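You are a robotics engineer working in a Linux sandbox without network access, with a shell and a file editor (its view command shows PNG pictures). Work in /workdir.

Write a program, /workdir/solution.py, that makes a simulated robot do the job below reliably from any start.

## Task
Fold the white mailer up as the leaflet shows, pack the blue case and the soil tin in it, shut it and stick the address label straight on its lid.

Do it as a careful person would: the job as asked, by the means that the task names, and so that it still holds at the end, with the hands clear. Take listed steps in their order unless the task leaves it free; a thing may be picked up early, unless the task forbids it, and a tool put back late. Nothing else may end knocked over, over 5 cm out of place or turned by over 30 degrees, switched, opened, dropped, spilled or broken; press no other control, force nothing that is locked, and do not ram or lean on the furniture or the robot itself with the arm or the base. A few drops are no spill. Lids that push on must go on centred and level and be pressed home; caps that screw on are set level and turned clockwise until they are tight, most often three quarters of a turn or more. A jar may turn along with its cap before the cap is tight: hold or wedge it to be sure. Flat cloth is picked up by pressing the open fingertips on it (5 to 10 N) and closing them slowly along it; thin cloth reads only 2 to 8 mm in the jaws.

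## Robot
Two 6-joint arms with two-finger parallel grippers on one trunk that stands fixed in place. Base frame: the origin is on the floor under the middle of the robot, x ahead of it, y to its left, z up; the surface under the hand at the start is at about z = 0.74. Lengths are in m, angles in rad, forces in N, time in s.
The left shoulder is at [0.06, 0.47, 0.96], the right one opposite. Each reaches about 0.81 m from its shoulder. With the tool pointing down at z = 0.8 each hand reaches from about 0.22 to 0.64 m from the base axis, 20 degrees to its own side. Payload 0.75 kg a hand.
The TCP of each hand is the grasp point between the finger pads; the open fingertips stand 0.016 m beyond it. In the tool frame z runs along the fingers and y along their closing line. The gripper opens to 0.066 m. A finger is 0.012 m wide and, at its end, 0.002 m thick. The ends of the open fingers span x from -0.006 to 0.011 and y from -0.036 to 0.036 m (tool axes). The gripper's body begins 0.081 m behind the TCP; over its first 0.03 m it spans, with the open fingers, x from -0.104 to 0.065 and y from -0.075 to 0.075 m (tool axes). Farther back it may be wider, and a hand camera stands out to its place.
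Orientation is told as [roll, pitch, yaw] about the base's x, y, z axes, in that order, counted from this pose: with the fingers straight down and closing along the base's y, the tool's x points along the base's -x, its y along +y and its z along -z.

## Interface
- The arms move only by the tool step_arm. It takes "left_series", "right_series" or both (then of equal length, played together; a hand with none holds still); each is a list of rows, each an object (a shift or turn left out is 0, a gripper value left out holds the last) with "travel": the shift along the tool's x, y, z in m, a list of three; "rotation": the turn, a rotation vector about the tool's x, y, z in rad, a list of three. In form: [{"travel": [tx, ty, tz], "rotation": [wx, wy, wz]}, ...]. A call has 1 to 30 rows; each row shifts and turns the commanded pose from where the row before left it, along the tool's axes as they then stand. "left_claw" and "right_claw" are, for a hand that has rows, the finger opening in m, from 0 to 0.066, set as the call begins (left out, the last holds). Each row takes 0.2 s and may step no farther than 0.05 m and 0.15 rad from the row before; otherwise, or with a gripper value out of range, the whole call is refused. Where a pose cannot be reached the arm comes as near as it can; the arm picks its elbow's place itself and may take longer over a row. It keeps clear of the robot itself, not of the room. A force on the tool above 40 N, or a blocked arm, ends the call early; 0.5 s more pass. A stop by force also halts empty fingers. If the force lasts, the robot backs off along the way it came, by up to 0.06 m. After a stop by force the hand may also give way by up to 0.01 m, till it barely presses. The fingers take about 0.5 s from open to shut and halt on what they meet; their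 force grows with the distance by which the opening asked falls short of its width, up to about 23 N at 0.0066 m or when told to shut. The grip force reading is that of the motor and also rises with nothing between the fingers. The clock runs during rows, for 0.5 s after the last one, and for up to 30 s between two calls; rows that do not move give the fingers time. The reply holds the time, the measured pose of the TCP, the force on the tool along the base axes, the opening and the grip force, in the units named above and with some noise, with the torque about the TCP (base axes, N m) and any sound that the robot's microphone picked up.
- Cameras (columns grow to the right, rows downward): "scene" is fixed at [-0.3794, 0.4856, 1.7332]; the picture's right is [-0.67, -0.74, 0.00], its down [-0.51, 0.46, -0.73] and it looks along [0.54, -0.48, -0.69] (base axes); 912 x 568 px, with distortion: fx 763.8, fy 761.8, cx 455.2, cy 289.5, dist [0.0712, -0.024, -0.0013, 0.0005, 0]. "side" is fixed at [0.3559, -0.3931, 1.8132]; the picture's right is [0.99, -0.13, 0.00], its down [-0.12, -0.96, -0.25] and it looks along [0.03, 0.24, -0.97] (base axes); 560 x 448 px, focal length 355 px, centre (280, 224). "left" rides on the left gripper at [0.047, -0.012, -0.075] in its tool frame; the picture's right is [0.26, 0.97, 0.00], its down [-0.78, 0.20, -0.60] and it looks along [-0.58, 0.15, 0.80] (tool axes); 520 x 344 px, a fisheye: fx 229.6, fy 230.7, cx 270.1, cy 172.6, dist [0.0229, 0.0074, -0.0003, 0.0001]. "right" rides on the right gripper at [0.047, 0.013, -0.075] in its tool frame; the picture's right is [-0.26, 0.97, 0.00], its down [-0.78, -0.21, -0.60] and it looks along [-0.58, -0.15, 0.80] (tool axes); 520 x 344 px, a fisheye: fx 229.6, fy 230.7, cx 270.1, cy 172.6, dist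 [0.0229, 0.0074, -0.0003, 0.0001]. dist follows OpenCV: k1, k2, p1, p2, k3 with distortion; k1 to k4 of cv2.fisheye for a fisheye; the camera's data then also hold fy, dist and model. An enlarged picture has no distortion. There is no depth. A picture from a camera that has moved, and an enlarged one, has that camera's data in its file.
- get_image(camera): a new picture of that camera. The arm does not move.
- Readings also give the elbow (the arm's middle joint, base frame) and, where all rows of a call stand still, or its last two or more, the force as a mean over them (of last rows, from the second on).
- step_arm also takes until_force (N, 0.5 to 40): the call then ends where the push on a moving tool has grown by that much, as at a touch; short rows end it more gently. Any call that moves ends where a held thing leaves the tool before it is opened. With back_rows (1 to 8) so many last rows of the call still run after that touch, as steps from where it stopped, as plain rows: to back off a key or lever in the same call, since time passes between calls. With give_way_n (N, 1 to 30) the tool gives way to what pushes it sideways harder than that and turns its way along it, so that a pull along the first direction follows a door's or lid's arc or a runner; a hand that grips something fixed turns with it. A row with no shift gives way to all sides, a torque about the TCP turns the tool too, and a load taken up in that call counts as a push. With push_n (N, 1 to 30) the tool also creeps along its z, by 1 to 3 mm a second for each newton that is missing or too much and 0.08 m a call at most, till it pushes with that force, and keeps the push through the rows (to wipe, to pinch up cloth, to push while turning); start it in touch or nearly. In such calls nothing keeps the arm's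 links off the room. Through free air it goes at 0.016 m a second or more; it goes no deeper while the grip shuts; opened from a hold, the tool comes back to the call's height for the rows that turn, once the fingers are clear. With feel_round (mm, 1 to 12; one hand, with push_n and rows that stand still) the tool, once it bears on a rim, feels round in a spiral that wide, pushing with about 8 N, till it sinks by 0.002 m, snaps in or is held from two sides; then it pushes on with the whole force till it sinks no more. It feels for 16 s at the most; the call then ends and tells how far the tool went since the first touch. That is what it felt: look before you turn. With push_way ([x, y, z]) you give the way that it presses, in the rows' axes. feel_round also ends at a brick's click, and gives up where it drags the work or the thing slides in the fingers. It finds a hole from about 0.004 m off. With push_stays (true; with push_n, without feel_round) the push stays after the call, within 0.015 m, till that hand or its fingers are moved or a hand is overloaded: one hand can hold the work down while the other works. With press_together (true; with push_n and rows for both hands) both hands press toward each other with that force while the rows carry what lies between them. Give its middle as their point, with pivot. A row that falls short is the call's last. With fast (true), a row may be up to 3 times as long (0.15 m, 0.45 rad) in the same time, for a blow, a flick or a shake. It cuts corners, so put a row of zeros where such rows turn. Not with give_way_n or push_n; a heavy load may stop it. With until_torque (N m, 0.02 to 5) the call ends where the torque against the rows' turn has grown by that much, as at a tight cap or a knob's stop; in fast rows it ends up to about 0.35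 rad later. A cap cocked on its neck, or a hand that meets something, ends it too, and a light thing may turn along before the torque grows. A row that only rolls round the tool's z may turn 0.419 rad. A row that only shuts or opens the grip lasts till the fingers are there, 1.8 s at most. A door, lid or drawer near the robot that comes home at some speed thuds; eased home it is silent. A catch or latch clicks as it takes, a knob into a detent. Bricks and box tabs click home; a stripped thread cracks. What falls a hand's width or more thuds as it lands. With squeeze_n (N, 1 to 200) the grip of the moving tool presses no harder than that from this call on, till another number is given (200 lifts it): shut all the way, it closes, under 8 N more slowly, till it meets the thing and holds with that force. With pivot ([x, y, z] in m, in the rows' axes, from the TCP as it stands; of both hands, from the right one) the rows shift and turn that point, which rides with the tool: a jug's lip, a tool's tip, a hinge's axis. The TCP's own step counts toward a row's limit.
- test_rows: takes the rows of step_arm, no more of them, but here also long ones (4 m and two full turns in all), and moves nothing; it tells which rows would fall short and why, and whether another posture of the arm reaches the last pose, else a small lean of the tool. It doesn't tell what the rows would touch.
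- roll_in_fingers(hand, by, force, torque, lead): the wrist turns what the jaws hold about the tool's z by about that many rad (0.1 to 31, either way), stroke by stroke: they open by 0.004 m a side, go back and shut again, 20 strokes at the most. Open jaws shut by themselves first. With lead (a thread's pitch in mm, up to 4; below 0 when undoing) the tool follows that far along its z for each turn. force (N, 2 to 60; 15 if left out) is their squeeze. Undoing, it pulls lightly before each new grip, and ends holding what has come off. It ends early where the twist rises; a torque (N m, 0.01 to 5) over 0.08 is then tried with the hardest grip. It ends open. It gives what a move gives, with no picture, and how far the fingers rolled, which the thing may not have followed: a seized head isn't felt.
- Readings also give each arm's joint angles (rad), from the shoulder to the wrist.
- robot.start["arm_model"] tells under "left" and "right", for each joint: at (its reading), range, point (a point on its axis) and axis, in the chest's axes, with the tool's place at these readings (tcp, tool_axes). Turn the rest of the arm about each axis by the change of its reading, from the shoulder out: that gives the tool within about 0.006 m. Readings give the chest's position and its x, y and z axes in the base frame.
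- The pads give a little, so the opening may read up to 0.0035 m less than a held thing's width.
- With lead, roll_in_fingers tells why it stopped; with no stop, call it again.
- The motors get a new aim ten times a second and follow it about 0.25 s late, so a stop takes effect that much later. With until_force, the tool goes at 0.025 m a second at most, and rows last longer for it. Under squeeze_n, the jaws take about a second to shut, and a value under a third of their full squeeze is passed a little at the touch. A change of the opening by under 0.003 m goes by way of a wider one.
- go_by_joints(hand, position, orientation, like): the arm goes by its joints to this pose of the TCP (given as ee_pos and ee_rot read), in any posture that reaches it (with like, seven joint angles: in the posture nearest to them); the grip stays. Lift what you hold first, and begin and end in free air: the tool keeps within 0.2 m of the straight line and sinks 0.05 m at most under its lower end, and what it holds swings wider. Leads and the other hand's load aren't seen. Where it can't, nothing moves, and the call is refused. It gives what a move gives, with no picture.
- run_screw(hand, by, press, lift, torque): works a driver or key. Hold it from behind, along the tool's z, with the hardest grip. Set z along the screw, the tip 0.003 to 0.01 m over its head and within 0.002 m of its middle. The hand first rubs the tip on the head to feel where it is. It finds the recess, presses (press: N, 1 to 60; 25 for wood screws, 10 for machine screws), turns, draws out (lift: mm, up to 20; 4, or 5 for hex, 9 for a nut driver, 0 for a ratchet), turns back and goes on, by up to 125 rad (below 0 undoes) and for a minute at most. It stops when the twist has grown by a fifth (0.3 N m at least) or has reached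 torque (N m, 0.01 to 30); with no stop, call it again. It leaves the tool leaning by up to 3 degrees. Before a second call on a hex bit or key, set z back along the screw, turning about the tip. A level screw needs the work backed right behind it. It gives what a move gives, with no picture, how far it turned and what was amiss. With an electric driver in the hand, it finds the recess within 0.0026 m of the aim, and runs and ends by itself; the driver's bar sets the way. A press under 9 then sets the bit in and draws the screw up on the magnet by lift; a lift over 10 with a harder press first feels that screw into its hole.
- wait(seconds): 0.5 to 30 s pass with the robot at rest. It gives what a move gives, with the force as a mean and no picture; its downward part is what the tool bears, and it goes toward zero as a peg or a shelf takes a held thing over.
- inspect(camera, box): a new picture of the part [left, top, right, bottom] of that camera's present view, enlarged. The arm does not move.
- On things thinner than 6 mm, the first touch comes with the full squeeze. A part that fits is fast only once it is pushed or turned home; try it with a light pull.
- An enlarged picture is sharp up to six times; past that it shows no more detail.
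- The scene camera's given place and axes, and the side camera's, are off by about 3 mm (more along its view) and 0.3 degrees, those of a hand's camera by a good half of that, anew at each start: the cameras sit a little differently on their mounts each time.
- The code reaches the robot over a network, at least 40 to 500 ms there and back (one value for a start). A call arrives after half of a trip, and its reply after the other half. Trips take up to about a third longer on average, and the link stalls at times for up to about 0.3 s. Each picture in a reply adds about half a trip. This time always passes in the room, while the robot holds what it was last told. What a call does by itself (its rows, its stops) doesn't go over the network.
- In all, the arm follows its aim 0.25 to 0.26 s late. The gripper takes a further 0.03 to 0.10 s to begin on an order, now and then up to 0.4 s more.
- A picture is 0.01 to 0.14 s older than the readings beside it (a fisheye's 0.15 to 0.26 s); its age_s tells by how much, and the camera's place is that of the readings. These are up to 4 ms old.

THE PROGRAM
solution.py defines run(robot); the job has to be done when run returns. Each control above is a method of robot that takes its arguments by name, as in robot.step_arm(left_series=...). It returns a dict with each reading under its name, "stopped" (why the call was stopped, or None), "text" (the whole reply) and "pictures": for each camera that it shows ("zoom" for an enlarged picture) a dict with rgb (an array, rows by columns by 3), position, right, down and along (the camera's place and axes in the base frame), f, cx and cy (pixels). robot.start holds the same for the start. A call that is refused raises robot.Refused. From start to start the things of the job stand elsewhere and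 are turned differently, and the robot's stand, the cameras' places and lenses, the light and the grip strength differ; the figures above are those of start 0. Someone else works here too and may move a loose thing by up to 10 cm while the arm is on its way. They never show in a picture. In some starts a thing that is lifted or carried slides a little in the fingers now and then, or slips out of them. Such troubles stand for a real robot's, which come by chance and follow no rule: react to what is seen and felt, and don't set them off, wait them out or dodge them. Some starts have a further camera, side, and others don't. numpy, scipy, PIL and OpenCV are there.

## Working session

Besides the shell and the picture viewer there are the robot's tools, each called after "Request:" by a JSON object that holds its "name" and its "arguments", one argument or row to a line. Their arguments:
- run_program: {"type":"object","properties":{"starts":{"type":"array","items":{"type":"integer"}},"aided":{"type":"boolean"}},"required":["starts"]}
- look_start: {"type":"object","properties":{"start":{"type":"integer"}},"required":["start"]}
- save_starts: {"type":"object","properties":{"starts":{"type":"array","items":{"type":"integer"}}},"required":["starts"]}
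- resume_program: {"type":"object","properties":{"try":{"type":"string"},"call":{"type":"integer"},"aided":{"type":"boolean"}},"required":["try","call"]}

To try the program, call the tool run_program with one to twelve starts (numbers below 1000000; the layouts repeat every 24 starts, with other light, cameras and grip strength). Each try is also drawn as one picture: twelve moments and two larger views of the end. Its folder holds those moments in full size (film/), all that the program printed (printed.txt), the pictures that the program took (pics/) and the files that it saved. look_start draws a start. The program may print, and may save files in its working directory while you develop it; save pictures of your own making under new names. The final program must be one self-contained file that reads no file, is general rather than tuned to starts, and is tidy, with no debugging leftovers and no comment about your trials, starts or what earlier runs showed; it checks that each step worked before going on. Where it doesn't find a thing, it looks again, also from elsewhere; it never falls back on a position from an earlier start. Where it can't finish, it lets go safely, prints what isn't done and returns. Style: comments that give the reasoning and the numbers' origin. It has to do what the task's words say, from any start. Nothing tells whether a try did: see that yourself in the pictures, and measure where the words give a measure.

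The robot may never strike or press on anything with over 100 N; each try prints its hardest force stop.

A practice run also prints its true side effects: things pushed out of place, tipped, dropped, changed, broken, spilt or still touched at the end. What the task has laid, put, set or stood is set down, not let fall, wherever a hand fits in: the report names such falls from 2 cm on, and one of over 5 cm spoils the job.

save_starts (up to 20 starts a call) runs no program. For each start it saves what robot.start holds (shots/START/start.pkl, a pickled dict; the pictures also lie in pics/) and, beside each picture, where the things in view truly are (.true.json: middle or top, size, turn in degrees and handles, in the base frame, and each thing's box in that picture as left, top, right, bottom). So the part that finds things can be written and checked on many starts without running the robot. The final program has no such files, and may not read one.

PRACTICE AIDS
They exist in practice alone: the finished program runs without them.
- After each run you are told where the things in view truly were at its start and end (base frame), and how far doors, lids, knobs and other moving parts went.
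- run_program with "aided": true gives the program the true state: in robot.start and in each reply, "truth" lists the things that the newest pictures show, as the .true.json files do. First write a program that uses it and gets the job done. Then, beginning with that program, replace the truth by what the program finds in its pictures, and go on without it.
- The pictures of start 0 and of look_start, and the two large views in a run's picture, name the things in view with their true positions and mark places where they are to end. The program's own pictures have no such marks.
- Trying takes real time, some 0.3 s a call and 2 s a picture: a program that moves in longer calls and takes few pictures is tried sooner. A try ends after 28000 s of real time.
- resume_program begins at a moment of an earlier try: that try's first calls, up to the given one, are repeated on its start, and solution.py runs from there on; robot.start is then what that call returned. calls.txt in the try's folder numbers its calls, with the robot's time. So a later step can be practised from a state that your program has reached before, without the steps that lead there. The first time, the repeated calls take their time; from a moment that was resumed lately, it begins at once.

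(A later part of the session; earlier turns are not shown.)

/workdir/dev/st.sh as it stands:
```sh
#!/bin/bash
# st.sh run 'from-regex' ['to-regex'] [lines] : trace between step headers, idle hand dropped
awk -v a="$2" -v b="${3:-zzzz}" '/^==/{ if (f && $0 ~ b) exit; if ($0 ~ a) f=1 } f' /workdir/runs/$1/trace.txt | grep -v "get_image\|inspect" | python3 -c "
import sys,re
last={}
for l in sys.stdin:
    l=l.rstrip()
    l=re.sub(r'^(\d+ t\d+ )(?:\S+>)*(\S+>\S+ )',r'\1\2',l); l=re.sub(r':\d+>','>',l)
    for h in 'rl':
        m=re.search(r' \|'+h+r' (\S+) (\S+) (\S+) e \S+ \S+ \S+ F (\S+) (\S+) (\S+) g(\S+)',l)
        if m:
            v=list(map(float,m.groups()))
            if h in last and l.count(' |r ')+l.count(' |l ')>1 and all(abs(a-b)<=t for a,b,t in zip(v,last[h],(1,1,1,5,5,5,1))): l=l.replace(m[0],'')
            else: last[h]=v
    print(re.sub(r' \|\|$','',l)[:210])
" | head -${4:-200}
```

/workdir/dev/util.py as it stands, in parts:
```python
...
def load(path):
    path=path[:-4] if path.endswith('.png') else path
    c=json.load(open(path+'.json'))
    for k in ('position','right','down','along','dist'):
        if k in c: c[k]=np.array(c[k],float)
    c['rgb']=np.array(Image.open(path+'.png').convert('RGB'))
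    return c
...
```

```bash
cd /workdir; dev/st.sh 084_start14 'roll one' zzzz 150
```

```text
== 337 t534 roll one side wall
   way 1
338 t547 approach>fly:923 |l -71 12 102 e -39 12 13 F -2 -3 0 g0.0
339 t550 approach>fly:923 |l -32 -1 89 e 0 -1 0 F -3 -3 -1 g0.0
340 t556 approach>fly:923 |r 101 104 90 e 1 0 2 F 4 -4 0 g35.9
   LOOK 395 -15 -91 err [0.8 0.2 0.3] agree 292/349 cpu 0.5
344 t558 approach>arrive:893 |l -31 0 89 e 1 0 0 F -2 -2 1 g0.0
345 t559 approach>arrive:897 |r 100 105 89 e 0 1 1 F 0 0 1 g35.9
346 t560 raise_back>press:1048 |l -32 -2 11 e 0 -2 0 F 1 0 1 g0.0
347 t561 raise_back>press:1049 |l -35 -3 3 e -3 -3 -1 F -13 -10 30 g0.0
348 t562 grasp>arrive:893 |r 93 98 42 e -2 1 3 F -1 0 1 g35.9
349 t564 grasp>arrive:897 |r 94 99 38 e 0 1 -1 F -3 4 -2 g35.9
350 t565 raise_back>grasp:1063 |r 96 98 38 e 1 1 -1 F -1 3 0 g1.8 || rBE=83
351 t566 raise_back>crank:1190 |r 96 90 44 e 2 1 -1 F -2 8 -4 g1.8 |l -34 -2 3 e -2 -2 -1 F -5 -7 32 g0.0 || BW=12
352 t569 raise_back>crank:1190 |r 98 60 53 e 3 0 -2 F -4 8 -2 g1.8 || BW=45
353 t570 roll_first>raise_back:1200 |r 98 60 53 e 3 0 -2 F 2 4 3 g2.3
354 t572 raise_back>crank:1190 |r 97 37 48 e 3 -3 -3 F 2 6 0 g2.6 || BW=66
355 t574 raise_back>crank:1190 |r 98 22 38 e 3 -4 -5 F 4 3 3 g2.3 || BW=83
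   LOOK 395 -17 -92 err [ 0.3 -0.8 -0. ] BW=83(83) agree 260/291 cpu 0.4
358 t576 roll_first>raise_back:1213 |r 96 23 37 e 1 0 -1 F -3 8 2 g1.8 || box 397 -20 -92
359 t578 roll_first>raise_back:1215 |r 95 21 37 e 0 -2 -1 F 4 -3 12 g1.8 |l -165 -15 82 e 0 1 -2 F 2 2 -1 g0.0 || BW=85 lFE=84
360 t579 roll_first>raise_back:1218 |r 88 21 36 e 0 -2 -2 F 1 -1 10 g1.8 || rBE=94
   LOOK 395 -17 -92 err [ 0.4 -0.7 -0.2] BW=86(86) agree 289/343 cpu 0.6
363 t582 approach>fly:923 |l -196 -13 83 e 1 0 -2 F -1 -3 1 g49.7
   LOOK 395 -18 -92 err [ 0.6 -1.4 -0.1] agree 231/279 cpu 0.3
366 t583 approach>arrive:893 |l -197 -13 86 e 0 0 1 F -1 0 -1 g49.7
367 t584 first_sweep>press:1048 |l -198 -13 14 e 0 1 -1 F 0 1 2 g49.7
368 t586 first_sweep>press:1049 |l -198 -13 5 e 0 0 -2 F -1 0 4 g49.7
369 t590 roll>first_sweep:1257 |l -97 -10 108 e -2 3 1 F -4 -2 1 g49.9 || lO=62 lR=9 lI=22
370 t592 roll>first_sweep:1258 |l -66 -11 94 e -3 3 0 F -5 -2 1 g59.8 || lO=84 lBE=89 lR=6 lFE=88 lI=17
371 t593 roll>first_sweep:1262 |r 86 21 36 e -1 -2 -2 F 2 1 2 g2.1 |l -45 -20 94 e 7 -6 3 F -7 -4 2 g60.3 || box 389 -25 -88 tilt1 lO=91 lBE=92 lR=14 lFE=91 lI=25 rBE=100
372 t595 roll>first_sweep:1262 |l -35 -18 79 e 6 -4 0 F -3 -4 4 g59.5 || lBE=97 lR=52 lI=27
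373 t597 roll>first_sweep:1264 |r 89 21 36 e 2 -2 -2 F 0 1 1 g1.8 |l -184 -13 151 e 1 1 0 F 2 3 0 g59.8 || tilt1 lI=12
374 t599 roll>second_sweep:1268 |l -190 -12 55 e 0 0 -2 F 0 1 2 g65.8 || tilt1 lO=48 lR=24
375 t602 roll>second_sweep:1269 |l -85 -7 63 e -3 5 1 F -4 -2 3 g65.5 || box 390 -28 -88 lO=90 lBE=90 lR=49 lI=23
376 t603 roll>tuck_in:1279 |l -76 -7 55 e -2 5 4 F -4 -2 2 g57.5 || lR=63 lFE=93 lI=26
377 t604 roll>tuck_in:1279 |l -73 -8 46 e 1 5 6 F -4 -3 4 g52.5 || lR=74 lI=36
378 t605 roll>tuck_in:1279 |l -73 -12 37 e 5 0 5 F -1 -2 3 g43.9 || lO=88 lR=79 lFE=89 lI=53
379 t606 roll>tuck_in:1279 |l -74 -13 24 e 5 0 4 F -2 -2 3 g38.2 || lI=72
380 t607 roll>tuck_in:1279 |l -79 -14 15 e 3 -1 3 F 2 0 1 g32.5 || lI=84
381 t608 roll>tuck_in:1280 |r 87 20 36 e 0 -4 -2 F 0 -1 1 g1.8 |l -87 -11 15 e 1 2 1 F 5 4 -2 g8.3 || box 391 -23 -90 lO=90 lR=69 lI=111 rBE=97
382 t610 roll>tuck_in:1283 |l -87 -11 15 e 1 2 1 F 3 5 -1 g8.6
383 t612 roll>tuck_in:1284 |l -87 -13 3 e 2 0 -4 F 6 5 16 g8.8
384 t614 roll>tuck_in:1285 |l -92 -10 8 e -3 2 -2 F 4 1 -2 g26.0 || tilt1 lI=108
385 t615 roll>tuck_in:1286 |l -88 -14 71 e 1 -2 -1 F 0 -1 -1 g26.0 || box 395 -20 -92 tilt1 lO=72 lBE=88 lR=43 lFE=87 lI=65 rBE=95
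386 t616 roll>tuck_in:1289 |l -85 -12 72 e 3 1 1 F -3 -2 1 g3.6 || lO=53 lBE=86 lI=66
387 t618 roll>tuck_in:1290 |l -84 -12 63 e 4 0 3 F 4 0 16 g3.9 || lFE=93 lI=74
388 t619 roll>tuck_in:1291 |l -88 -11 75 e 0 2 0 F 0 0 -2 g3.6 || lO=50 lFE=85 lI=64
389 t620 roll>tuck_in:1289 |l -87 -25 70 e 1 1 0 F 2 3 0 g3.6 || lI=67
390 t622 roll>tuck_in:1290 |l -86 -27 63 e 2 -1 2 F 1 0 22 g3.9 || lO=54 lR=45 lFE=93 lI=73
391 t623 roll>tuck_in:1291 |l -88 -26 74 e 0 -1 -1 F 0 0 -2 g3.6 || lO=51 lR=42 lFE=86 lI=64
392 t624 roll>tuck_in:1289 |l -87 20 71 e 1 -1 -1 F 1 2 1 g3.6 || box 399 -20 -95 lR=44 lI=68 rBE=92
393 t626 roll>tuck_in:1290 |l -82 18 64 e 6 -2 2 F 4 1 20 g4.2 || lO=55 lFE=95 lI=75
394 t627 roll>tuck_in:1291 |l -88 21 78 e 0 0 0 F 0 0 -1 g3.6 || lO=50 lR=42 lFE=85 lI=64
395 t631 roll>fly:923 |l -200 -10 149 e 0 0 -1 F 2 2 0 g3.6
   LOOK 399 -17 -95 unsure err [ 1.3 -1.1  0.3] lO=49(50?) lI=66(64) agree 308/379 cpu 3.5
399 t639 roll>fly:923 |l -200 -13 139 e 0 0 -2 F 0 0 1 g3.6
400 t640 approach>fly:923 |l -129 -12 113 e -1 1 1 F -3 -2 1 g65.5
   LOOK 398 -17 -95 err [ 0.3 -1.3  0.3] agree 185/225 cpu 0.2
403 t642 approach>arrive:893 |r 88 22 37 e 1 -2 -1 F 0 0 1 g1.8 |l -128 -15 112 e 0 -1 0 F 1 2 0 g65.5
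404 t643 roll>gather:1274 |l -129 -14 59 e -1 0 1 F 1 0 1 g65.5
405 t645 roll>gather:1275 |l -70 -13 58 e -2 1 1 F -4 -2 1 g65.8 || lO=82 lBE=88 lFE=88
406 t646 roll>tuck_in:1279 |l -74 -13 53 e 0 -1 2 F -4 -3 1 g58.0 || lO=81
407 t647 roll>tuck_in:1279 |l -75 -10 43 e 0 2 2 F -3 -3 1 g52.0 || lR=47 lI=71
408 t648 roll>tuck_in:1279 |l -76 -11 36 e 2 2 4 F -2 -3 2 g44.2 || lO=85 lR=50 lI=81
409 t650 roll>tuck_in:1279 |r 90 23 37 e 3 -1 -1 F 1 0 1 g1.8 |l -78 -12 23 e 1 1 3 F -2 -2 1 g38.0 || box 400 -22 -95 lO=88 lR=58 lI=91
410 t651 roll>tuck_in:1279 |l -79 -13 16 e 3 0 4 F 2 0 2 g32.0 || lR=61 lI=95
411 t652 roll>tuck_in:1280 |r 91 25 37 e 4 0 -1 F -1 -1 0 g1.8 |l -87 -12 14 e 1 1 1 F 4 2 -2 g8.3 || lO=90 lR=67 lFE=90 lI=113
412 t654 roll>tuck_in:1283 |l -88 -13 15 e 0 0 1 F 3 3 -2 g8.6
413 t656 roll>tuck_in:1284 |l -88 -13 4 e 1 -1 -3 F 6 6 16 g8.6
414 t658 roll>tuck_in:1285 |l -91 -9 12 e -2 4 2 F 2 2 -1 g25.7 || box 403 -20 -96 tilt1 lR=65 lI=106
415 t659 roll>tuck_in:1286 |r 89 24 37 e 3 -1 -1 F 0 0 1 g1.8 |l -88 -15 73 e 2 -3 1 F -1 0 -1 g25.5 || tilt1 lO=58 lBE=87 lR=42 lFE=86 lI=67
416 t660 roll>tuck_in:1289 |l -87 -12 75 e 1 1 4 F -2 -3 1 g3.4 || lO=52
417 t662 roll>tuck_in:1290 |l -86 -15 63 e 2 -2 2 F 1 -2 16 g3.6 || lO=54 lR=45 lFE=94 lI=73
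418 t663 roll>tuck_in:1291 |l -87 -12 76 e 1 1 0 F 0 0 -2 g3.4 || lO=50 lR=42 lFE=85 lI=67
419 t664 roll>tuck_in:1289 |l -88 -25 71 e 0 1 1 F 4 3 0 g3.4 || lI=68
420 t666 roll>tuck_in:1290 |l -85 -28 63 e 3 -2 2 F 1 0 20 g3.6 || lO=55 lR=44 lFE=96 lI=74
421 t667 roll>tuck_in:1291 |l -88 -26 77 e 0 0 1 F 0 0 -2 g3.4 || lO=51 lR=42 lFE=86 lI=66
422 t668 roll>tuck_in:1289 |l -86 19 74 e 2 -2 2 F 1 0 2 g3.4
423 t670 roll>tuck_in:1290 |l -82 16 64 e 6 -4 2 F 2 -1 20 g3.6 || lO=55 lFE=95 lI=76 rBE=91
424 t671 roll>tuck_in:1291 |l -87 19 77 e 1 -1 0 F 0 -2 -2 g3.4 || lO=51 lFE=86 lI=67
425 t675 roll>fly:923 |l -200 -10 151 e 0 0 1 F 2 3 -1 g3.4
   LOOK 404 -17 -97 unsure err [ 2.9 -0.3 -0.3] lO=51(51?) lI=69(67?) agree 260/360 cpu 3.6
429 t683 roll>fly:923 |r 90 21 37 e 3 -1 -1 F 0 1 1 g1.8 |l -200 -13 140 e 0 0 -1 F 0 0 0 g3.4
430 t685 approach>fly:923 |l -128 -14 113 e 0 0 1 F -3 -2 1 g66.0
   LOOK 402 -17 -97 err [ 1. -1. -0.] agree 164/225 cpu 0.3
433 t686 approach>arrive:893 |l -127 -14 112 e 1 -1 0 F 2 3 -2 g66.0
434 t687 roll>gather:1274 |l -129 -14 59 e -1 0 2 F 0 1 2 g66.0
435 t689 roll>gather:1275 |r 93 26 37 e 6 3 -1 F 1 1 3 g1.8 |l -68 -7 71 e 0 7 14 F -5 -3 12 g65.8 || box 407 -24 -97 lO=82 lFE=88
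436 t690 roll>tuck_in:1279 |l -67 -7 69 e 7 5 17 F -3 -4 13 g57.2 || lO=86 lBE=89
437 t691 roll>tuck_in:1279 |l -65 -6 65 e 9 6 24 F -7 -7 20 g52.3 || lO=91 lBE=92 lFE=91
438 t692 roll>tuck_in:1279 |l -66 -5 62 e 12 7 30 F -7 -7 24 g44.5 || lBE=105 lFE=99
439 t694 roll>tuck_in:1279 |l -68 -4 46 e 11 9 26 F -6 -5 19 g39.5 || box 406 -26 -97 lBE=112 lR=34 lFE=102 lI=84
440 t694 roll>tuck_in:1279 |l -80 -12 16 e 2 1 3 F 1 1 2 g32.2 || box 405 -24 -96 lO=89 lBE=89 lR=61 lFE=89 lI=99
441 t696 roll>tuck_in:1280 |r 91 24 37 e 5 1 -1 F 0 1 1 g1.8 |l -88 -12 13 e 0 0 -1 F 5 3 0 g8.3 || box 405 -22 -97 lR=63 lI=117
442 t697 roll>tuck_in:1283 |l -88 -13 14 e 0 0 0 F -1 0 -1 g8.6
443 t700 roll>tuck_in:1284 |l -88 -14 3 e 1 -1 -5 F 3 3 18 g8.8 || lR=64 lI=115
444 t701 roll>tuck_in:1285 |l -86 -16 10 e 3 -3 0 F 0 -1 -2 g26.0 || lR=63 lI=105
445 t702 roll>tuck_in:1286 |l -91 -13 73 e -1 0 0 F 0 0 -2 g25.7 || box 408 -18 -99 tilt1 lO=55 lBE=87 lR=42 lFE=86 lI=69 rBE=89
446 t704 roll>tuck_in:1289 |l -87 -13 72 e 1 0 2 F -1 -1 1 g3.4 || lO=52
447 t705 roll>tuck_in:1290 |l -84 -14 63 e 4 -2 3 F 2 2 14 g3.9 || lO=56 lFE=92 lI=77
448 t706 roll>tuck_in:1291 |l -88 -13 77 e 0 0 1 F 0 0 -3 g3.4 || lO=52 lFE=85 lI=69
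449 t708 roll>tuck_in:1289 |l -86 -27 72 e 2 -1 1 F 3 3 -1 g3.4
450 t709 roll>tuck_in:1290 |l -82 -29 63 e 6 -3 2 F 4 1 20 g4.2 || lO=58 lR=39 lFE=98 lI=78
451 t710 roll>tuck_in:1291 |r 90 22 37 e 3 0 -1 F 0 0 2 g1.8 |l -87 -26 77 e 1 0 1 F 0 0 0 g3.4 || lO=52 lFE=86 lI=69
452 t712 roll>tuck_in:1289 |l -87 20 73 e 1 0 1 F 1 1 2 g3.4 || lR=41
453 t714 roll>tuck_in:1290 |l -82 17 64 e 6 -3 2 F 3 3 18 g3.9 || lO=58 lFE=98 lI=77
454 t715 roll>tuck_in:1291 |l -85 23 78 e 3 2 1 F 2 2 -2 g3.4 || lO=52 lFE=85 lI=69
455 t719 roll>fly:923 |l -200 -10 151 e 0 0 1 F 2 3 -1 g3.4
   LOOK 411 -14 -100 unsure err [ 4.6  0.3 -1. ] lO=52(52?) lI=109(69?) agree 259/382 cpu 2.5 WRONG
459 t726 roll>fly:923 |r 93 20 37 e 3 0 -1 F 0 1 3 g1.8 |l -200 -11 141 e 0 2 1 F 0 -2 0 g3.4
460 t728 roll_first>tip_back:1230 |r 91 47 53 e 2 -3 -1 F 4 -4 10 g1.8 || BW=50 lR=39 lI=65
   SETBACK the side wall's tabs do not catch
461 t729 back_off>let_go:1324 |r 94 47 47 e 3 0 -5 F 0 -1 -1 g15.9 || BW=46
462 t730 back_off>let_go:1325 |r 95 57 105 e 1 0 -2 F -1 0 -2 g15.9 || lO=50
463 t736 back_off>fly:923 |r 345 -19 189 e 1 0 -1 F -2 3 0 g15.9
464 t743 back_off>fly:923 |l -343 -145 191 e 0 0 1 F 2 2 0 g3.4
   LOOK 407 -14 -99 err [ 0.3 -0.4 -0.1] BW=46(46) rO=0(1) lO=50(50) agree 346/407 cpu 0.7
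== 466 t743 roll one side wall #2
   way 0
467 t750 approach>fly:923 |r 32 -1 88 e 0 -1 -1 F 2 -2 1 g0.0
468 t756 approach>fly:923 |l -100 28 96 e 0 -1 1 F -2 -2 1 g36.4
   LOOK 406 -14 -99 unsure err [ 0.1 -0.4 -0. ] agree 199/296 cpu 0.9
472 t758 approach>arrive:893 |l -100 29 95 e 1 0 0 F -2 -2 1 g36.4
473 t760 raise_back>press:1048 |r 34 -1 12 e 2 -1 1 F 1 1 1 g0.0
474 t761 raise_back>press:1049 |r 36 -2 5 e 4 -2 1 F 11 -6 31 g0.0
475 t762 grasp>arrive:893 |r 35 0 5 e 3 0 1 F 6 -4 26 g0.0 |l -97 63 65 e -2 4 10 F -6 -9 10 g36.9 || box 411 -17 -101 lO=46 lBE=83 lR=43 lI=62
476 t763 grasp>arrive:897 |l -96 65 65 e -1 6 10 F -7 -9 13 g37.2 || lR=47 lI=58
477 t764 grasp>arrive:897 |l -96 66 64 e -2 7 9 F -5 -3 16 g37.4 || box 412 -16 -101 lR=49 lI=56
478 t765 raise_back>grasp:1063 |r 32 0 7 e 0 0 4 F -1 0 2 g0.0 |l -102 70 64 e -7 11 9 F 1 1 2 g12.2 || tilt1 lO=31 lBE=80 lR=56
   >> stopped in row 2 (right hand): the force on the tool passed its limit at 40 N (the readings are from after the stop); the commanded pose is now the measured one
   SETBACK stopped in row 2 (right hand): the force on the tool passed its limit at 40 N (the readings are from after the stop); the commanded pose is now the measured one
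479 t767 back_off>let_go:1324 |r 21 6 32 e -11 6 25 F 0 0 -2 g14.0 || tilt10 lO=38 lBE=87 BW=44 lR=52 lI=59 rFE=82
480 t768 back_off>let_go:1325 |r 37 -3 93 e -11 6 35 F -3 2 -2 g14.0 || tilt11
481 t769 back_off>let_go:1324 |l -102 69 64 e 2 -2 0 F 2 3 -1 g23.4 || box 414 -16 -99 lO=41 BW=42 lR=42 lI=61
482 t770 back_off>let_go:1325 |l -103 30 110 e 7 -6 3 F 1 3 -2 g23.4 || box 413 -16 -98
483 t776 back_off>fly:923 |r 342 -21 203 e -2 1 13 F -2 3 -1 g14.0
484 t783 back_off>fly:923 |l -342 -139 192 e 5 -6 2 F 1 3 0 g23.4
485 t784 fly>take_aim:931 |l -346 -140 190 e 1 -6 0 F 0 0 1 g23.4
   LOOK 411 -13 -99 unsure err [-0.1 -0.4  0. ] BW=42(42?) rO=-1(0) lO=41(41) agree 353/411 cpu 2.4
488 t790 review>fly:923 |r 207 33 201 e 0 1 21 F 3 -2 -1 g14.0
489 t794 review>fly:923 |l -208 -37 171 e 0 -5 -9 F -1 -3 0 g23.4
   LOOK 411 -13 -99 unsure err [-0.1 -0.3  0.1] BW=42(42?) rO=-1(0) lO=41(41) agree 409/523 cpu 6.8
== 493 t794 roll one side wall #3
END calls 493 t 794 pics 119 lO=41 lBE=86 BW=42 lR=41 lFE=85 FW=82 lI=61 rBE=87 rI=9 rFE=82
```

```bash
cd /workdir; for s in 3 6 20; do echo "#### $s"; dev/st.sh 084_start$s 'roll one' 'pack' 200 | grep -E "^==|first_sweep:12(58|62|64)|second_sweep|gather|tuck_in|heard|LOOK.*BW" | cut -c1-170; done
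```

```text
#### 3
== 326 t504 roll one side wall
   LOOK 391 -5 -86 err [-0.3  0.1 -0.1] BW=76(77) agree 275/319 cpu 0.5
   LOOK 391 -6 -86 unsure err [-0.1  0.4  0. ] BW=87(87) agree 265/309 cpu 1.9
   LOOK 391 -7 -87 err [0.2 0.5 0. ] BW=88(88) agree 261/310 cpu 0.5
   LOOK 391 -7 -87 err [ 0.   0.3 -0.1] BW=88(88) agree 262/310 cpu 0.7
   LOOK 394 -4 -91 err [ 0.4  0.4 -0.1] BW=87(88) agree 314/366 cpu 0.6
   LOOK 394 -4 -91 err [ 0.4  0.6 -0. ] BW=85(86) agree 309/362 cpu 0.5
374 t568 roll>first_sweep:1258 |l -66 -12 96 e -2 2 2 F -3 -2 2 g60.0 || lO=84 lR=6 lI=18 lFE=89
375 t569 roll>first_sweep:1262 |l -47 -19 94 e 6 -5 3 F -6 -3 1 g60.5 || box 393 -9 -88 tilt1 lO=90 lR=14 lI=26 lBE=90 lFE=90 rBE=96
376 t571 roll>first_sweep:1262 |r 89 21 35 e 0 -2 -2 F -2 2 3 g1.9 |l -37 -18 79 e 4 -5 0 F -3 -3 4 g59.8 || lR=54 lI=28
377 t573 roll>first_sweep:1264 |l -187 -13 151 e -1 0 0 F 2 3 -1 g59.8 || tilt1 lI=13
378 t575 roll>second_sweep:1268 |l -191 -14 57 e -1 -2 0 F 0 1 1 g65.8 || tilt1 lO=48 lR=24
379 t578 roll>second_sweep:1269 |r 92 23 35 e 3 -1 -1 F 1 0 2 g1.9 |l -84 -9 62 e -2 2 1 F -4 -2 2 g65.6 || box 393 -14 -87 lO=90 lR=50 lI=24
380 t579 roll>tuck_in:1279 |l -75 -9 54 e 0 3 3 F -4 -2 3 g57.4 || lR=66 lI=26
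381 t580 roll>tuck_in:1279 |l -73 -10 44 e 1 3 3 F -3 -1 3 g52.5 || lR=86
382 t581 roll>tuck_in:1279 |l -75 -10 38 e 3 2 6 F -2 -1 4 g44.6 || lO=88 lR=93 lI=37
383 t582 roll>tuck_in:1279 |l -74 -14 26 e 5 -1 5 F -1 -2 4 g37.8 || lR=95 lI=53
384 t583 roll>tuck_in:1279 |l -77 -14 15 e 5 -1 2 F 1 0 4 g32.0 || lI=64
385 t584 roll>tuck_in:1280 |l -86 -11 16 e 2 2 2 F 5 4 0 g8.3 || box 395 -11 -89 lO=90 lR=69 lI=111
386 t585 roll>tuck_in:1283 |r 90 22 36 e 1 -2 -1 F -1 -1 1 g1.9 || rBE=94
387 t588 roll>tuck_in:1284 |l -87 -12 6 e 2 1 -1 F 5 2 18 g9.0 || lR=81 lI=100
   >> heard: click, click
388 t590 roll>tuck_in:1285 |l -90 -15 7 e -1 -2 -3 F 3 2 -1 g25.9
389 t591 roll>tuck_in:1286 |l -89 -13 71 e 0 0 -1 F 0 0 -2 g25.9 || tilt1
   LOOK 391 -8 -88 err [-0.2  0.2  0.1] BW=83(84) rO=-0(0?) lO=89(90) agree 242/291 cpu 1.0
== 395 t597 roll the other side wall
== 408 t617 slid to 320 0 -90 cpu 5
423 t636 roll>first_sweep:1258 |r 67 -13 95 e 3 1 1 F 3 -2 2 g60.2 || rO=83 rBE=88 rI=17 rR=6 rFE=88
424 t638 roll>first_sweep:1262 |r 50 -14 94 e -2 -1 2 F 7 -1 0 g60.6 |l -94 -17 37 e -2 -1 -1 F -8 -1 12 g8.5 || rO=91 rBE=93 rI=23 rR=13 rFE=95
425 t640 roll>first_sweep:1262 |r 39 -14 81 e -1 0 2 F 4 -1 4 g60.2 |l -94 -17 37 e -2 -1 -1 F -4 0 2 g8.5 || rI=26 rR=50 rFE=97
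426 t642 roll>first_sweep:1264 |r 185 -12 152 e -1 2 1 F -3 2 -2 g60.2 |l -92 -17 37 e -1 -1 -1 F 0 0 0 g8.5 || rI=12 rR=22
427 t643 roll>second_sweep:1268 |r 190 -14 56 e 0 -2 -1 F 0 1 0 g65.9 || rO=48 rFE=86
428 t646 roll>second_sweep:1269 |r 85 -9 63 e 3 2 1 F 4 -2 2 g65.8 || rO=90 rBE=90 rI=24 rR=50 rFE=90
429 t647 roll>tuck_in:1279 |r 75 -9 54 e 1 3 3 F 3 -1 2 g57.8 || rR=67
430 t648 roll>tuck_in:1279 |r 74 -10 45 e -1 2 4 F 3 0 3 g51.7 || rI=26 rR=82
431 t649 roll>tuck_in:1279 |r 76 -10 36 e -2 2 5 F 2 -1 4 g43.7 || rI=40 rR=87
432 t650 roll>tuck_in:1279 |r 76 -11 24 e -3 1 3 F 1 -3 3 g38.1 || rI=54
433 t651 roll>tuck_in:1279 |r 80 -11 16 e -2 2 4 F -2 0 3 g30.6 || rI=66 rR=89
434 t653 roll>tuck_in:1280 |r 88 -10 15 e 0 2 1 F -4 3 1 g8.2 |l -94 -17 37 e -2 -1 -1 F -1 1 1 g8.5 || rI=111 rR=69
435 t654 roll>tuck_in:1283 |l -94 -17 37 e -2 -1 -1 F -1 1 2 g8.5
436 t656 roll>tuck_in:1284 |r 89 -11 6 e 0 2 -1 F -4 2 19 g9.0 || rI=99 rR=82
   >> heard: click, click
437 t658 roll>tuck_in:1285 |r 92 -14 8 e 3 -1 -2 F 0 0 -2 g25.8
438 t659 roll>tuck_in:1286 |r 89 -13 71 e 0 0 -1 F 0 0 -1 g25.8
#### 6
== 381 t565 roll one side wall
   LOOK 386 -62 -91 err [-0.1 -0.1 -0. ] BW=80(81) agree 275/301 cpu 0.5
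   LOOK 388 -58 -92 err [ 0.3 -0.1 -0.1] BW=82(82) agree 302/334 cpu 0.6
   LOOK 389 -58 -93 err [-0.  -0.4 -0.2] BW=86(85) agree 288/332 cpu 0.6
417 t617 roll>first_sweep:1258 |l -66 -11 94 e -2 3 0 F -3 -2 0 g60.2 || lFE=89 lO=85 lR=6 lI=19 lBE=89
418 t618 roll>first_sweep:1262 |r 90 18 35 e 1 0 -1 F 4 1 0 g2.0 |l -44 -20 95 e 8 -6 4 F -8 -3 1 g60.5 || box 384 -66 -88 tilt1 rBE=98 lFE=94 lO=91 lR=14 lI=26 lBE=95
419 t621 roll>first_sweep:1262 |l -34 -19 81 e 7 -6 2 F -3 -3 5 g59.8 || lR=49 lI=30
420 t623 roll>first_sweep:1264 |l -188 -14 152 e -2 0 1 F 3 3 0 g59.8 || tilt1 lI=14
421 t624 roll>second_sweep:1268 |l -191 -12 56 e -1 0 -1 F 1 1 1 g66.0 || tilt1 lO=48 lR=22
422 t627 roll>second_sweep:1269 |r 92 17 35 e 2 -1 -1 F 1 0 0 g2.0 |l -84 -7 63 e -2 5 1 F -5 -4 2 g65.6 || box 381 -69 -87 lFE=90 lO=90 lR=48 lI=26 lBE=90
423 t628 roll>tuck_in:1279 |l -75 -7 54 e 0 5 3 F -3 -2 3 g57.5 || lR=67 lI=28
424 t629 roll>tuck_in:1279 |l -72 -8 46 e 2 4 5 F -3 -2 4 g51.7 || lR=82 lI=31
425 t630 roll>tuck_in:1279 |l -72 -13 37 e 6 0 5 F -2 -3 2 g44.2 || lO=88 lR=90 lI=42
426 t631 roll>tuck_in:1279 |l -75 -13 25 e 4 -1 5 F -2 -2 3 g38.4 || box 382 -66 -88 lI=60
427 t632 roll>tuck_in:1279 |r 90 16 35 e 1 -2 -1 F -1 0 1 g2.0 |l -80 -14 14 e 2 -1 2 F 3 1 3 g32.6 || lI=71
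428 t634 roll>tuck_in:1280 |r 88 14 36 e -2 -4 -1 F -1 -1 1 g2.0 |l -88 -11 14 e 0 2 1 F 6 4 -2 g8.5 || box 382 -61 -90 rBE=95 lO=90 lR=69 lI=111
429 t634 roll>tuck_in:1283 |l -89 -12 14 e -1 1 1 F 4 3 -1 g8.8
430 t637 roll>tuck_in:1284 |l -89 -13 5 e 0 0 -2 F 3 3 24 g8.8 || lR=79 lI=101
431 t639 roll>tuck_in:1285 |l -88 -12 12 e 1 1 2 F -1 0 -1 g25.8
432 t640 roll>tuck_in:1286 |l -90 -11 73 e 0 1 0 F 0 0 -2 g25.8
433 t641 roll>tuck_in:1289 |l -88 -15 69 e 0 -3 -2 F -2 0 -1 g3.7 || tilt1
434 t643 roll>tuck_in:1290 |l -87 -16 63 e 1 -3 3 F -4 -3 20 g3.7 || lR=87 lI=93
   >> heard: click, click
435 t644 roll>tuck_in:1291 |l -89 -13 76 e -1 0 0 F 0 -1 -2 g3.7 || tilt1
   LOOK 382 -60 -90 err [ 0.2 -0.2  0. ] BW=84(84) rO=0(1?) lO=89(90) agree 264/289 cpu 0.8
== 441 t650 roll the other side wall
== 453 t668 slid to 442 -28 -110 cpu 4
470 t688 roll>first_sweep:1258 |r 64 -12 94 e 0 2 -1 F 4 -1 0 g60.2 || rI=18 rR=6 rBE=89 rO=86 rFE=89
471 t690 roll>first_sweep:1262 |r 50 -13 93 e -3 0 2 F 7 -1 1 g60.9 |l -91 -21 37 e 0 0 -1 F -7 0 10 g8.5 || rI=26 rR=13 rBE=96 rO=91 rFE=97
472 t692 roll>first_sweep:1262 |r 39 -14 79 e -2 0 0 F 3 0 4 g60.2 |l -91 -21 36 e 0 -1 -2 F -1 3 4 g8.5 || rI=29 rR=50
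473 t694 roll>first_sweep:1264 |r 185 -13 152 e -1 1 1 F -2 1 -1 g60.2 || rI=13 rR=22
474 t696 roll>second_sweep:1268 |r 191 -13 55 e 1 -2 -1 F 0 0 0 g66.0 || rO=48 rFE=86
475 t698 roll>second_sweep:1269 |r 84 -10 62 e 2 2 0 F 4 -1 2 g66.0 || rI=26 rR=50 rBE=90 rO=90 rFE=90
476 t699 roll>tuck_in:1279 |r 75 -10 52 e 1 2 1 F 5 -1 2 g57.8 || rR=66
477 t700 roll>tuck_in:1279 |r 73 -10 42 e -1 2 2 F 4 -1 3 g52.0 || rR=83
478 t701 roll>tuck_in:1279 |r 75 -11 35 e -3 2 3 F 3 -1 4 g43.9 || rI=37 rR=90 rO=88
479 t702 roll>tuck_in:1279 |r 76 -13 22 e -3 0 2 F 3 -1 3 g38.1 || rI=54
480 t703 roll>tuck_in:1279 |r 80 -13 14 e -2 -1 2 F -1 1 2 g35.0 || rI=65
481 t705 roll>tuck_in:1280 |r 88 -13 12 e 0 0 -1 F -4 1 -1 g8.2 |l -93 -21 37 e -2 0 -1 F 0 0 1 g8.5 || box 445 -26 -109 rI=112 rR=68 rO=90
482 t706 roll>tuck_in:1283 |l -92 -21 37 e -1 0 -1 F 0 0 1 g8.5
483 t708 roll>tuck_in:1284 |r 90 -14 3 e 1 -1 -5 F -2 1 22 g8.8 || rI=100 rR=81
   >> heard: click, click
484 t710 roll>tuck_in:1285 |r 89 -10 8 e 0 3 -2 F 1 -1 -1 g25.8
485 t711 roll>tuck_in:1286 |r 90 -13 68 e 1 0 -4 F 1 0 -1 g25.8
#### 20
== 321 t547 roll one side wall
== 333 t573 slid to 401 -23 -90 cpu 7
   LOOK 402 -26 -91 err [-0.4 -0.2 -0.1] BW=78(78) agree 284/327 cpu 0.6
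   LOOK 401 -26 -91 err [-0.2 -0.7 -0.3] BW=83(84) agree 198/231 cpu 0.6
   LOOK 404 -20 -94 err [-0.2 -0.3  0.1] BW=84(85) agree 257/318 cpu 0.6
368 t626 roll>first_sweep:1258 |l -66 -10 94 e -2 3 0 F -3 -2 1 g60.0 || lO=86 lR=6 lFE=89 lI=18
369 t628 roll>first_sweep:1262 |r 88 21 36 e -3 -2 -1 F -1 2 2 g1.7 |l -45 -19 94 e 8 -5 3 F -6 -4 2 g60.3 || box 398 -25 -89 tilt1 lO=91 lR=14 lFE=97 lBE=105 lI=26 rBE=9
370 t630 roll>first_sweep:1262 |r 91 21 36 e -1 -2 -1 F -3 2 3 g2.0 |l -36 -17 81 e 5 -3 2 F -3 -3 6 g60.0 || box 399 -26 -89 lR=49 lI=28
371 t632 roll>first_sweep:1264 |r 90 22 36 e -2 -1 -1 F 3 -4 11 g1.7 |l -186 -13 151 e 0 0 0 F 1 3 -2 g60.0 || lI=13
372 t634 roll>second_sweep:1268 |l -190 -12 57 e 0 0 1 F 1 0 2 g65.8 || lO=49 lR=23
373 t637 roll>second_sweep:1269 |l -85 -8 64 e -3 4 2 F -3 -2 2 g65.8 || box 399 -27 -88 lO=91 lR=47 lFE=92 lBE=93 lI=25
374 t638 roll>tuck_in:1279 |l -76 -8 55 e -1 4 3 F -4 -2 4 g57.7 || lR=65 lFE=93 lI=28
375 t639 roll>tuck_in:1279 |l -72 -8 46 e 2 4 5 F -3 -2 4 g51.9 || lR=75 lBE=90 lI=37
376 t640 roll>tuck_in:1279 |l -73 -13 36 e 5 -1 5 F -1 -1 2 g44.1 || lO=88 lR=82 lFE=89 lI=51
377 t642 roll>tuck_in:1279 |l -74 -13 26 e 5 0 5 F -3 -2 3 g38.3 || lI=68
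378 t643 roll>tuck_in:1279 |l -77 -13 17 e 5 0 5 F 2 -1 3 g32.5 || lI=78
379 t644 roll>tuck_in:1280 |r 90 24 35 e -1 1 -1 F 1 -3 9 g1.7 |l -84 -9 16 e 4 4 3 F 6 4 -3 g8.7 || box 403 -26 -90 lO=90 lR=69 lI=111 BW=86
380 t646 roll>tuck_in:1283 |l -85 -11 16 e 3 2 3 F 7 5 -2 g9.0
381 t648 roll>tuck_in:1284 |r 88 24 35 e -3 1 -1 F 0 -3 8 g1.7 |l -85 -12 5 e 4 1 -2 F 7 5 18 g9.3 || lR=72 lI=108
382 t650 roll>tuck_in:1285 |l -92 -12 7 e -3 1 -2 F 3 1 -2 g26.4
383 t651 roll>tuck_in:1286 |l -89 -15 70 e 0 -2 -2 F 0 0 -2 g26.4
384 t652 roll>tuck_in:1289 |l -88 -14 71 e 0 -1 0 F -3 -3 -1 g2.6
385 t654 roll>tuck_in:1290 |l -88 -14 63 e 0 -1 2 F -3 -1 18 g2.0 || lR=76 lI=104
386 t656 roll>tuck_in:1291 |l -89 -12 74 e -1 1 -1 F 0 0 -1 g2.6 || lR=77 lI=102
387 t657 roll>tuck_in:1289 |l -87 -25 70 e 1 1 -1 F 4 3 -2 g2.6
388 t659 roll>tuck_in:1290 |l -88 -29 62 e 0 -3 2 F -5 -6 26 g1.7 || lFE=91
389 t660 roll>tuck_in:1291 |l -88 -24 76 e 0 2 0 F 0 1 -1 g2.6
390 t661 roll>tuck_in:1289 |l -87 20 73 e 1 0 1 F 1 0 1 g2.6
391 t663 roll>tuck_in:1290 |l -88 17 64 e 0 -3 2 F -3 -4 23 g2.3 || lR=81 lI=98
   >> heard: click, click
392 t664 roll>tuck_in:1291 |l -88 20 78 e 0 -1 1 F 0 1 -2 g2.6
   LOOK 401 -25 -89 err [-0.4 -0.   0.2] BW=84(84) rO=1(1) lO=89(90) agree 234/289 cpu 0.7
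== 398 t672 roll the other side wall
== 423 t706 slid to 420 22 -100 cpu 5
438 t727 roll>first_sweep:1258 |r 65 -11 93 e 1 3 -1 F 4 -1 1 g60.0 || rI=19 rR=6 rO=86 rBE=89 rFE=89
439 t729 roll>first_sweep:1262 |r 49 -14 95 e -4 0 4 F 7 -1 1 g60.3 |l -89 -19 38 e 0 0 0 F -6 1 16 g8.4 || rI=27 rR=13 rO=91 rBE=96 rFE=96
440 t732 roll>first_sweep:1262 |r 38 -14 80 e -3 -1 0 F 3 -1 5 g60.0 || rI=31 rR=49
441 t734 roll>first_sweep:1264 |r 185 -13 152 e -1 1 1 F -4 2 0 g60.0 |l -89 -19 38 e 0 0 0 F 1 2 5 g8.4 || rI=14 rR=22
442 t735 roll>second_sweep:1268 |r 191 -14 55 e 1 -2 -2 F -1 0 2 g66.1 || rO=49 rFE=86
443 t738 roll>second_sweep:1269 |r 82 -9 64 e 0 2 2 F 5 -2 1 g65.8 || rI=28 rR=48 rO=90 rBE=90 rFE=90
444 t739 roll>tuck_in:1279 |r 73 -10 54 e -1 2 3 F 3 -1 2 g57.7 || rI=29 rR=62
445 t740 roll>tuck_in:1279 |r 72 -10 45 e -2 2 4 F 4 -1 3 g51.9 || rR=77
446 t742 roll>tuck_in:1279 |r 74 -11 37 e -4 2 5 F 3 -1 3 g44.1 || rI=39 rR=85
447 t743 roll>tuck_in:1279 |r 76 -11 27 e -3 2 6 F -5 2 -1 g40.9 || rI=53
448 t744 roll>tuck_in:1279 |r 76 -9 36 e -3 4 15 F 4 -1 0 g36.2 |l -92 -19 38 e -2 0 0 F 1 0 0 g8.4 || box 420 25 -100 rO=89
449 t746 roll>tuck_in:1279 |r 76 -9 32 e -6 4 19 F -1 0 2 g30.4 || rI=59 lR=80
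450 t747 roll>tuck_in:1280 |r 84 -8 31 e -4 5 18 F -5 1 -1 g8.4 |l -96 -17 38 e -6 2 0 F -1 1 1 g8.4 || box 424 28 -99 rI=113 rR=67
451 t749 roll>tuck_in:1283 |r 85 -8 31 e -3 5 18 F 6 -2 1 g8.7
452 t751 roll>tuck_in:1284 |r 85 -10 16 e -4 3 9 F -6 4 15 g9.0 || rI=100 rR=80
   >> heard: click, click
453 t753 roll>tuck_in:1285 |r 88 -12 16 e -1 1 6 F 1 0 -1 g25.8 |l -93 -18 37 e -4 1 -1 F -1 1 -1 g8.4 || box 422 26 -100
454 t754 roll>tuck_in:1286 |r 86 -11 92 e -4 2 20 F -1 -1 -1 g25.8
```

```bash
cd /workdir; dev/st.sh 084_start20 'roll the other' 'pack' 200 | sed -n '38,60p' | cut -c1-220; ls runs/084_start3/film; python - <<'E'
import json,glob
for t in json.load(open('/workdir/shots/3/pics/000_scene.true.json')) if glob.glob('/workdir/shots/3/pics/000_scene.true.json') else []:
    print(t)
E
ls shots/3 shots/3/pics
```

```text
439 t729 roll>first_sweep:1262 |r 49 -14 95 e -4 0 4 F 7 -1 1 g60.3 |l -89 -19 38 e 0 0 0 F -6 1 16 g8.4 || rI=27 rR=13 rO=91 rBE=96 rFE=96
440 t732 roll>first_sweep:1262 |r 38 -14 80 e -3 -1 0 F 3 -1 5 g60.0 || rI=31 rR=49
441 t734 roll>first_sweep:1264 |r 185 -13 152 e -1 1 1 F -4 2 0 g60.0 |l -89 -19 38 e 0 0 0 F 1 2 5 g8.4 || rI=14 rR=22
442 t735 roll>second_sweep:1268 |r 191 -14 55 e 1 -2 -2 F -1 0 2 g66.1 || rO=49 rFE=86
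443 t738 roll>second_sweep:1269 |r 82 -9 64 e 0 2 2 F 5 -2 1 g65.8 || rI=28 rR=48 rO=90 rBE=90 rFE=90
444 t739 roll>tuck_in:1279 |r 73 -10 54 e -1 2 3 F 3 -1 2 g57.7 || rI=29 rR=62
445 t740 roll>tuck_in:1279 |r 72 -10 45 e -2 2 4 F 4 -1 3 g51.9 || rR=77
446 t742 roll>tuck_in:1279 |r 74 -11 37 e -4 2 5 F 3 -1 3 g44.1 || rI=39 rR=85
447 t743 roll>tuck_in:1279 |r 76 -11 27 e -3 2 6 F -5 2 -1 g40.9 || rI=53
   >> stopped in row 2 (right hand): the held thing left the tool; the commanded pose is now the measured one
448 t744 roll>tuck_in:1279 |r 76 -9 36 e -3 4 15 F 4 -1 0 g36.2 |l -92 -19 38 e -2 0 0 F 1 0 0 g8.4 || box 420 25 -100 rO=89
449 t746 roll>tuck_in:1279 |r 76 -9 32 e -6 4 19 F -1 0 2 g30.4 || rI=59 lR=80
450 t747 roll>tuck_in:1280 |r 84 -8 31 e -4 5 18 F -5 1 -1 g8.4 |l -96 -17 38 e -6 2 0 F -1 1 1 g8.4 || box 424 28 -99 rI=113 rR=67
451 t749 roll>tuck_in:1283 |r 85 -8 31 e -3 5 18 F 6 -2 1 g8.7
452 t751 roll>tuck_in:1284 |r 85 -10 16 e -4 3 9 F -6 4 15 g9.0 || rI=100 rR=80
   >> heard: click, click
453 t753 roll>tuck_in:1285 |r 88 -12 16 e -1 1 6 F 1 0 -1 g25.8 |l -93 -18 37 e -4 1 -1 F -1 1 -1 g8.4 || box 422 26 -100
454 t754 roll>tuck_in:1286 |r 86 -11 92 e -4 2 20 F -1 -1 -1 g25.8
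455 t756 roll_second>let_go:1324 |l -89 -14 42 e 0 6 4 F -1 -3 1 g28.4
456 t757 roll_second>let_go:1325 |l -88 -18 94 e 1 6 7 F 0 1 -1 g28.4
457 t759 withdraw>fly:923 |r 210 -12 186 e 0 0 16 F -3 2 -1 g25.8
458 t760 fly>take_aim:931 |r 213 -13 180 e 3 0 10 F 0 0 0 g25.8
459 t762 withdraw>fly:923 |l -211 -17 176 e -1 3 6 F 1 3 -1 g28.4
00_0s.png
01_25s.png
02_67s.png
03_99s.png
04_128s.png
05_186s.png
06_237s.png
07_326s.png
08_405s.png
09_512s.png
10_714s.png
11_744s.png
time_s
things
shots/3:
pics
start.pkl

shots/3/pics:
000_left.json
000_left.png
000_left.true.json
000_right.json
000_right.png
000_right.true.json
000_scene.json
000_scene.png
000_scene.true.json
000_side.json
000_side.png
000_side.true.json
```

View /workdir/runs/084_start3/film.png

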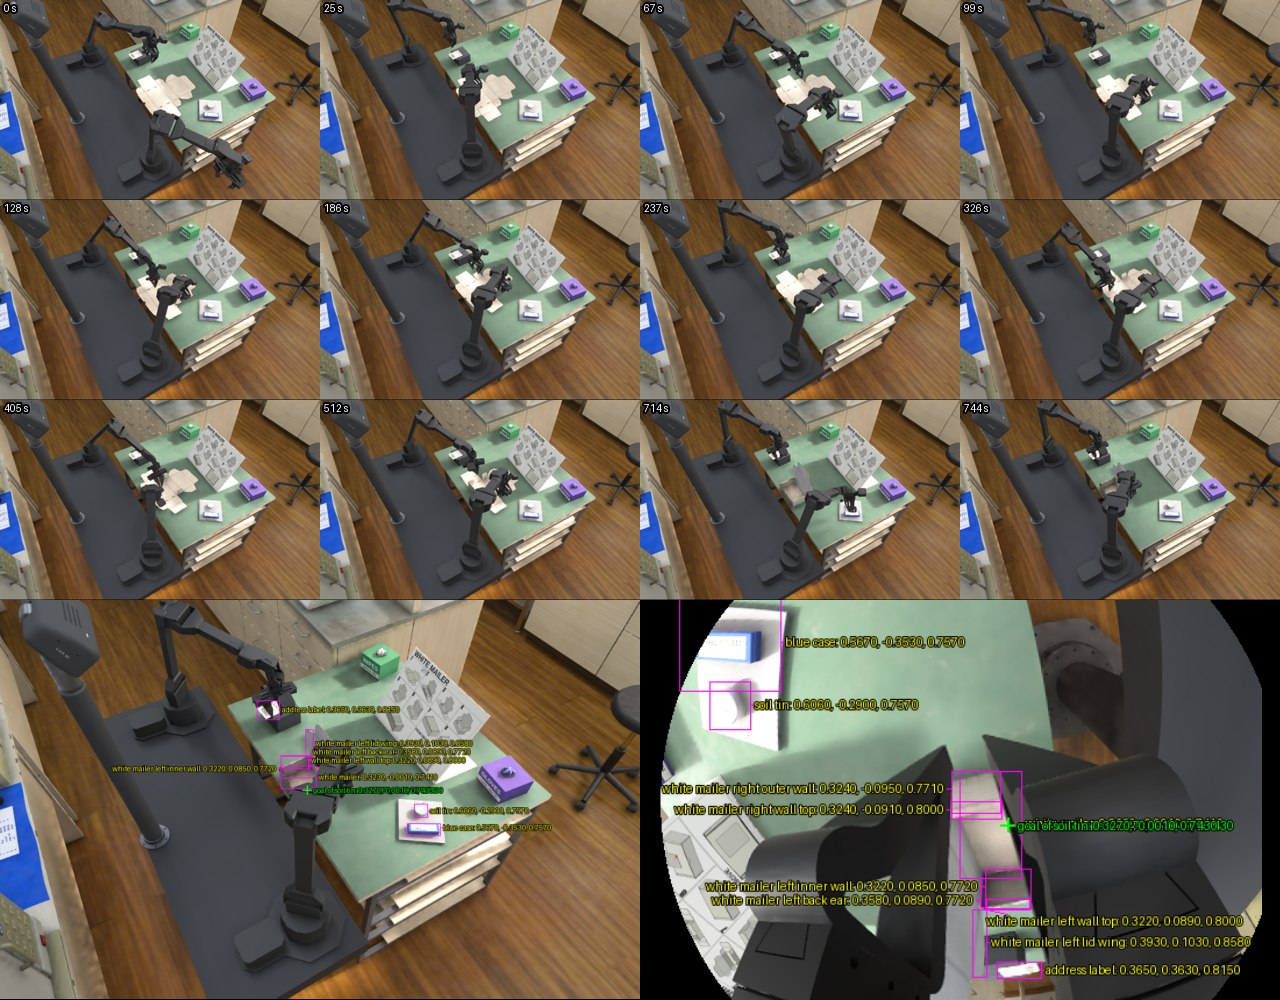

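```bash
cd /workdir; python - <<'E'
import json,pickle
for c in ('scene','side'):
    for t in json.load(open(f'/workdir/shots/3/pics/000_{c}.true.json'))['things']:
        if not t['name'].startswith('white mailer '): print(c,{k:v for k,v in t.items() if k!='box'})
E
grep -rl "post tubes" runs shots 2>/dev/null | head; cat runs/084_start3/printed.txt | tail -20; sed -n '450,484p' runs/084_start3/calls.txt | cut -c1-200; ls runs/084_start3/pics | tail -30
```

```text
scene {'name': 'white mailer', 'centre': [0.341, -0.035, 0.741], 'size': [0.186, 0.118, 0.003], 'yaw': -88.0, 'tilt': 0, 'foot_top_z': [0.74, 0.743]}
scene {'name': 'blue case', 'centre': [0.56, -0.356, 0.757], 'size': [0.1, 0.034, 0.018], 'yaw': 145.0, 'tilt': 0, 'foot_top_z': [0.748, 0.766]}
scene {'name': 'soil tin', 'centre': [0.605, -0.292, 0.757], 'size': [0.044, 0.044, 0.018], 'yaw': 145.0, 'tilt': 0, 'foot_top_z': [0.748, 0.766]}
scene {'name': 'address label', 'centre': [0.365, 0.363, 0.815], 'size': [0.07, 0.085, 0.0], 'yaw': -86.0, 'tilt': 0, 'foot_top_z': [0.814, 0.816]}
side {'name': 'white mailer', 'centre': [0.341, -0.035, 0.741], 'size': [0.186, 0.118, 0.003], 'yaw': -88.0, 'tilt': 0, 'foot_top_z': [0.74, 0.743]}
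side {'name': 'blue case', 'centre': [0.56, -0.356, 0.757], 'size': [0.1, 0.034, 0.018], 'yaw': 145.0, 'tilt': 0, 'foot_top_z': [0.748, 0.766]}
side {'name': 'soil tin', 'centre': [0.605, -0.292, 0.757], 'size': [0.044, 0.044, 0.018], 'yaw': 145.0, 'tilt': 0, 'foot_top_z': [0.748, 0.766]}
side {'name': 'address label', 'centre': [0.365, 0.363, 0.815], 'size': [0.07, 0.085, 0.0], 'yaw': -86.0, 'tilt': 0, 'foot_top_z': [0.814, 0.816]}
Trying again to lift the front wall: the mailer has moved.
== 231 t346 lift the front wall #2
Trying again to lift the front wall: the edge slipped from the fingertip.
== 247 t370 lift the front wall #3
Trying again to pack the case: stopped in row 9 (right hand): the held thing left the tool; the commanded pose is now the measured one.
== 464 t702 pack the case #2
   FIND blue case [ 570.2 -347.8    8. ] FAILED err [2.8 1.6 0. ] yaw 1
Trying again to pack the case: stopped in row 1 (right hand): the held thing left the tool; the commanded pose is now the measured one.
   LOOK 319 1 -89 FAILED err [-1.7  0.4 -0.2] agree 223/507 cpu 3.6 WRONG
== 496 t742 pack the case #3
HALT at pack the case
END calls 496 t 742 pics 135 lO=90 lR=79 lI=100 lBE=90 lFE=90 BW=84 FW=85 rO=90 rBE=90 rI=98 rR=81 rFE=90
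450 677.4 s step_arm
451 678.2 s step_arm
452 679.6 s step_arm
453 681.2 s step_arm
454 682.2 s step_arm
455 685.1 s step_arm
456 687.4 s step_arm
457 688.2 s go_by_joints
458 694.2 s step_arm
459 694.4 s inspect
460 698.4 s step_arm
461 702.0 s step_arm
462 702.1 s inspect
463 702.3 s get_image
464 702.5 s get_image
465 706.5 s step_arm
466 706.6 s inspect
467 706.8 s inspect
468 707.0 s get_image
469 714.0 s step_arm
470 714.1 s inspect
471 714.2 s inspect
472 714.4 s get_image
473 714.9 s inspect
474 715.0 s inspect
475 715.2 s get_image
476 718.2 s step_arm
477 719.0 s step_arm
478 720.4 s step_arm
479 722.0 s step_arm
480 723.1 s step_arm
481 724.3 s step_arm
482 725.5 s step_arm
483 726.9 s step_arm
484 729.5 s step_arm
512_right.json
512_right.png
515_zoom.json
515_zoom.png
516_zoom.json
516_zoom.png
517_right.json
517_right.png
518_zoom.json
518_zoom.png
519_zoom.json
519_zoom.png
520_right.json
520_right.png
532_zoom.json
532_zoom.png
535_zoom.json
535_zoom.png
536_right.json
536_right.png
537_left.json
537_left.png
538_right.json
538_right.png
539_left.json
539_left.png
540_scene.json
540_scene.png
541_side.json
541_side.png
```

```bash
cd /workdir; python - <<'E'
import cv2,numpy as np
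a=cv2.imread('runs/084_start3/film/00_0s.png');b=cv2.imread('runs/084_start3/film/11_744s.png');c=cv2.imread('runs/084_start3/film/01_25s.png')
print(a.shape)
d=np.abs(a.astype(int)-b).sum(2); d=np.clip(d*3,0,255).astype(np.uint8)
cv2.imwrite('/tmp/a.png',np.vstack([np.hstack([a,b]),np.hstack([c,cv2.cvtColor(d,cv2.COLOR_GRAY2BGR)])]))
E
```

```text
(400, 640, 3)
```

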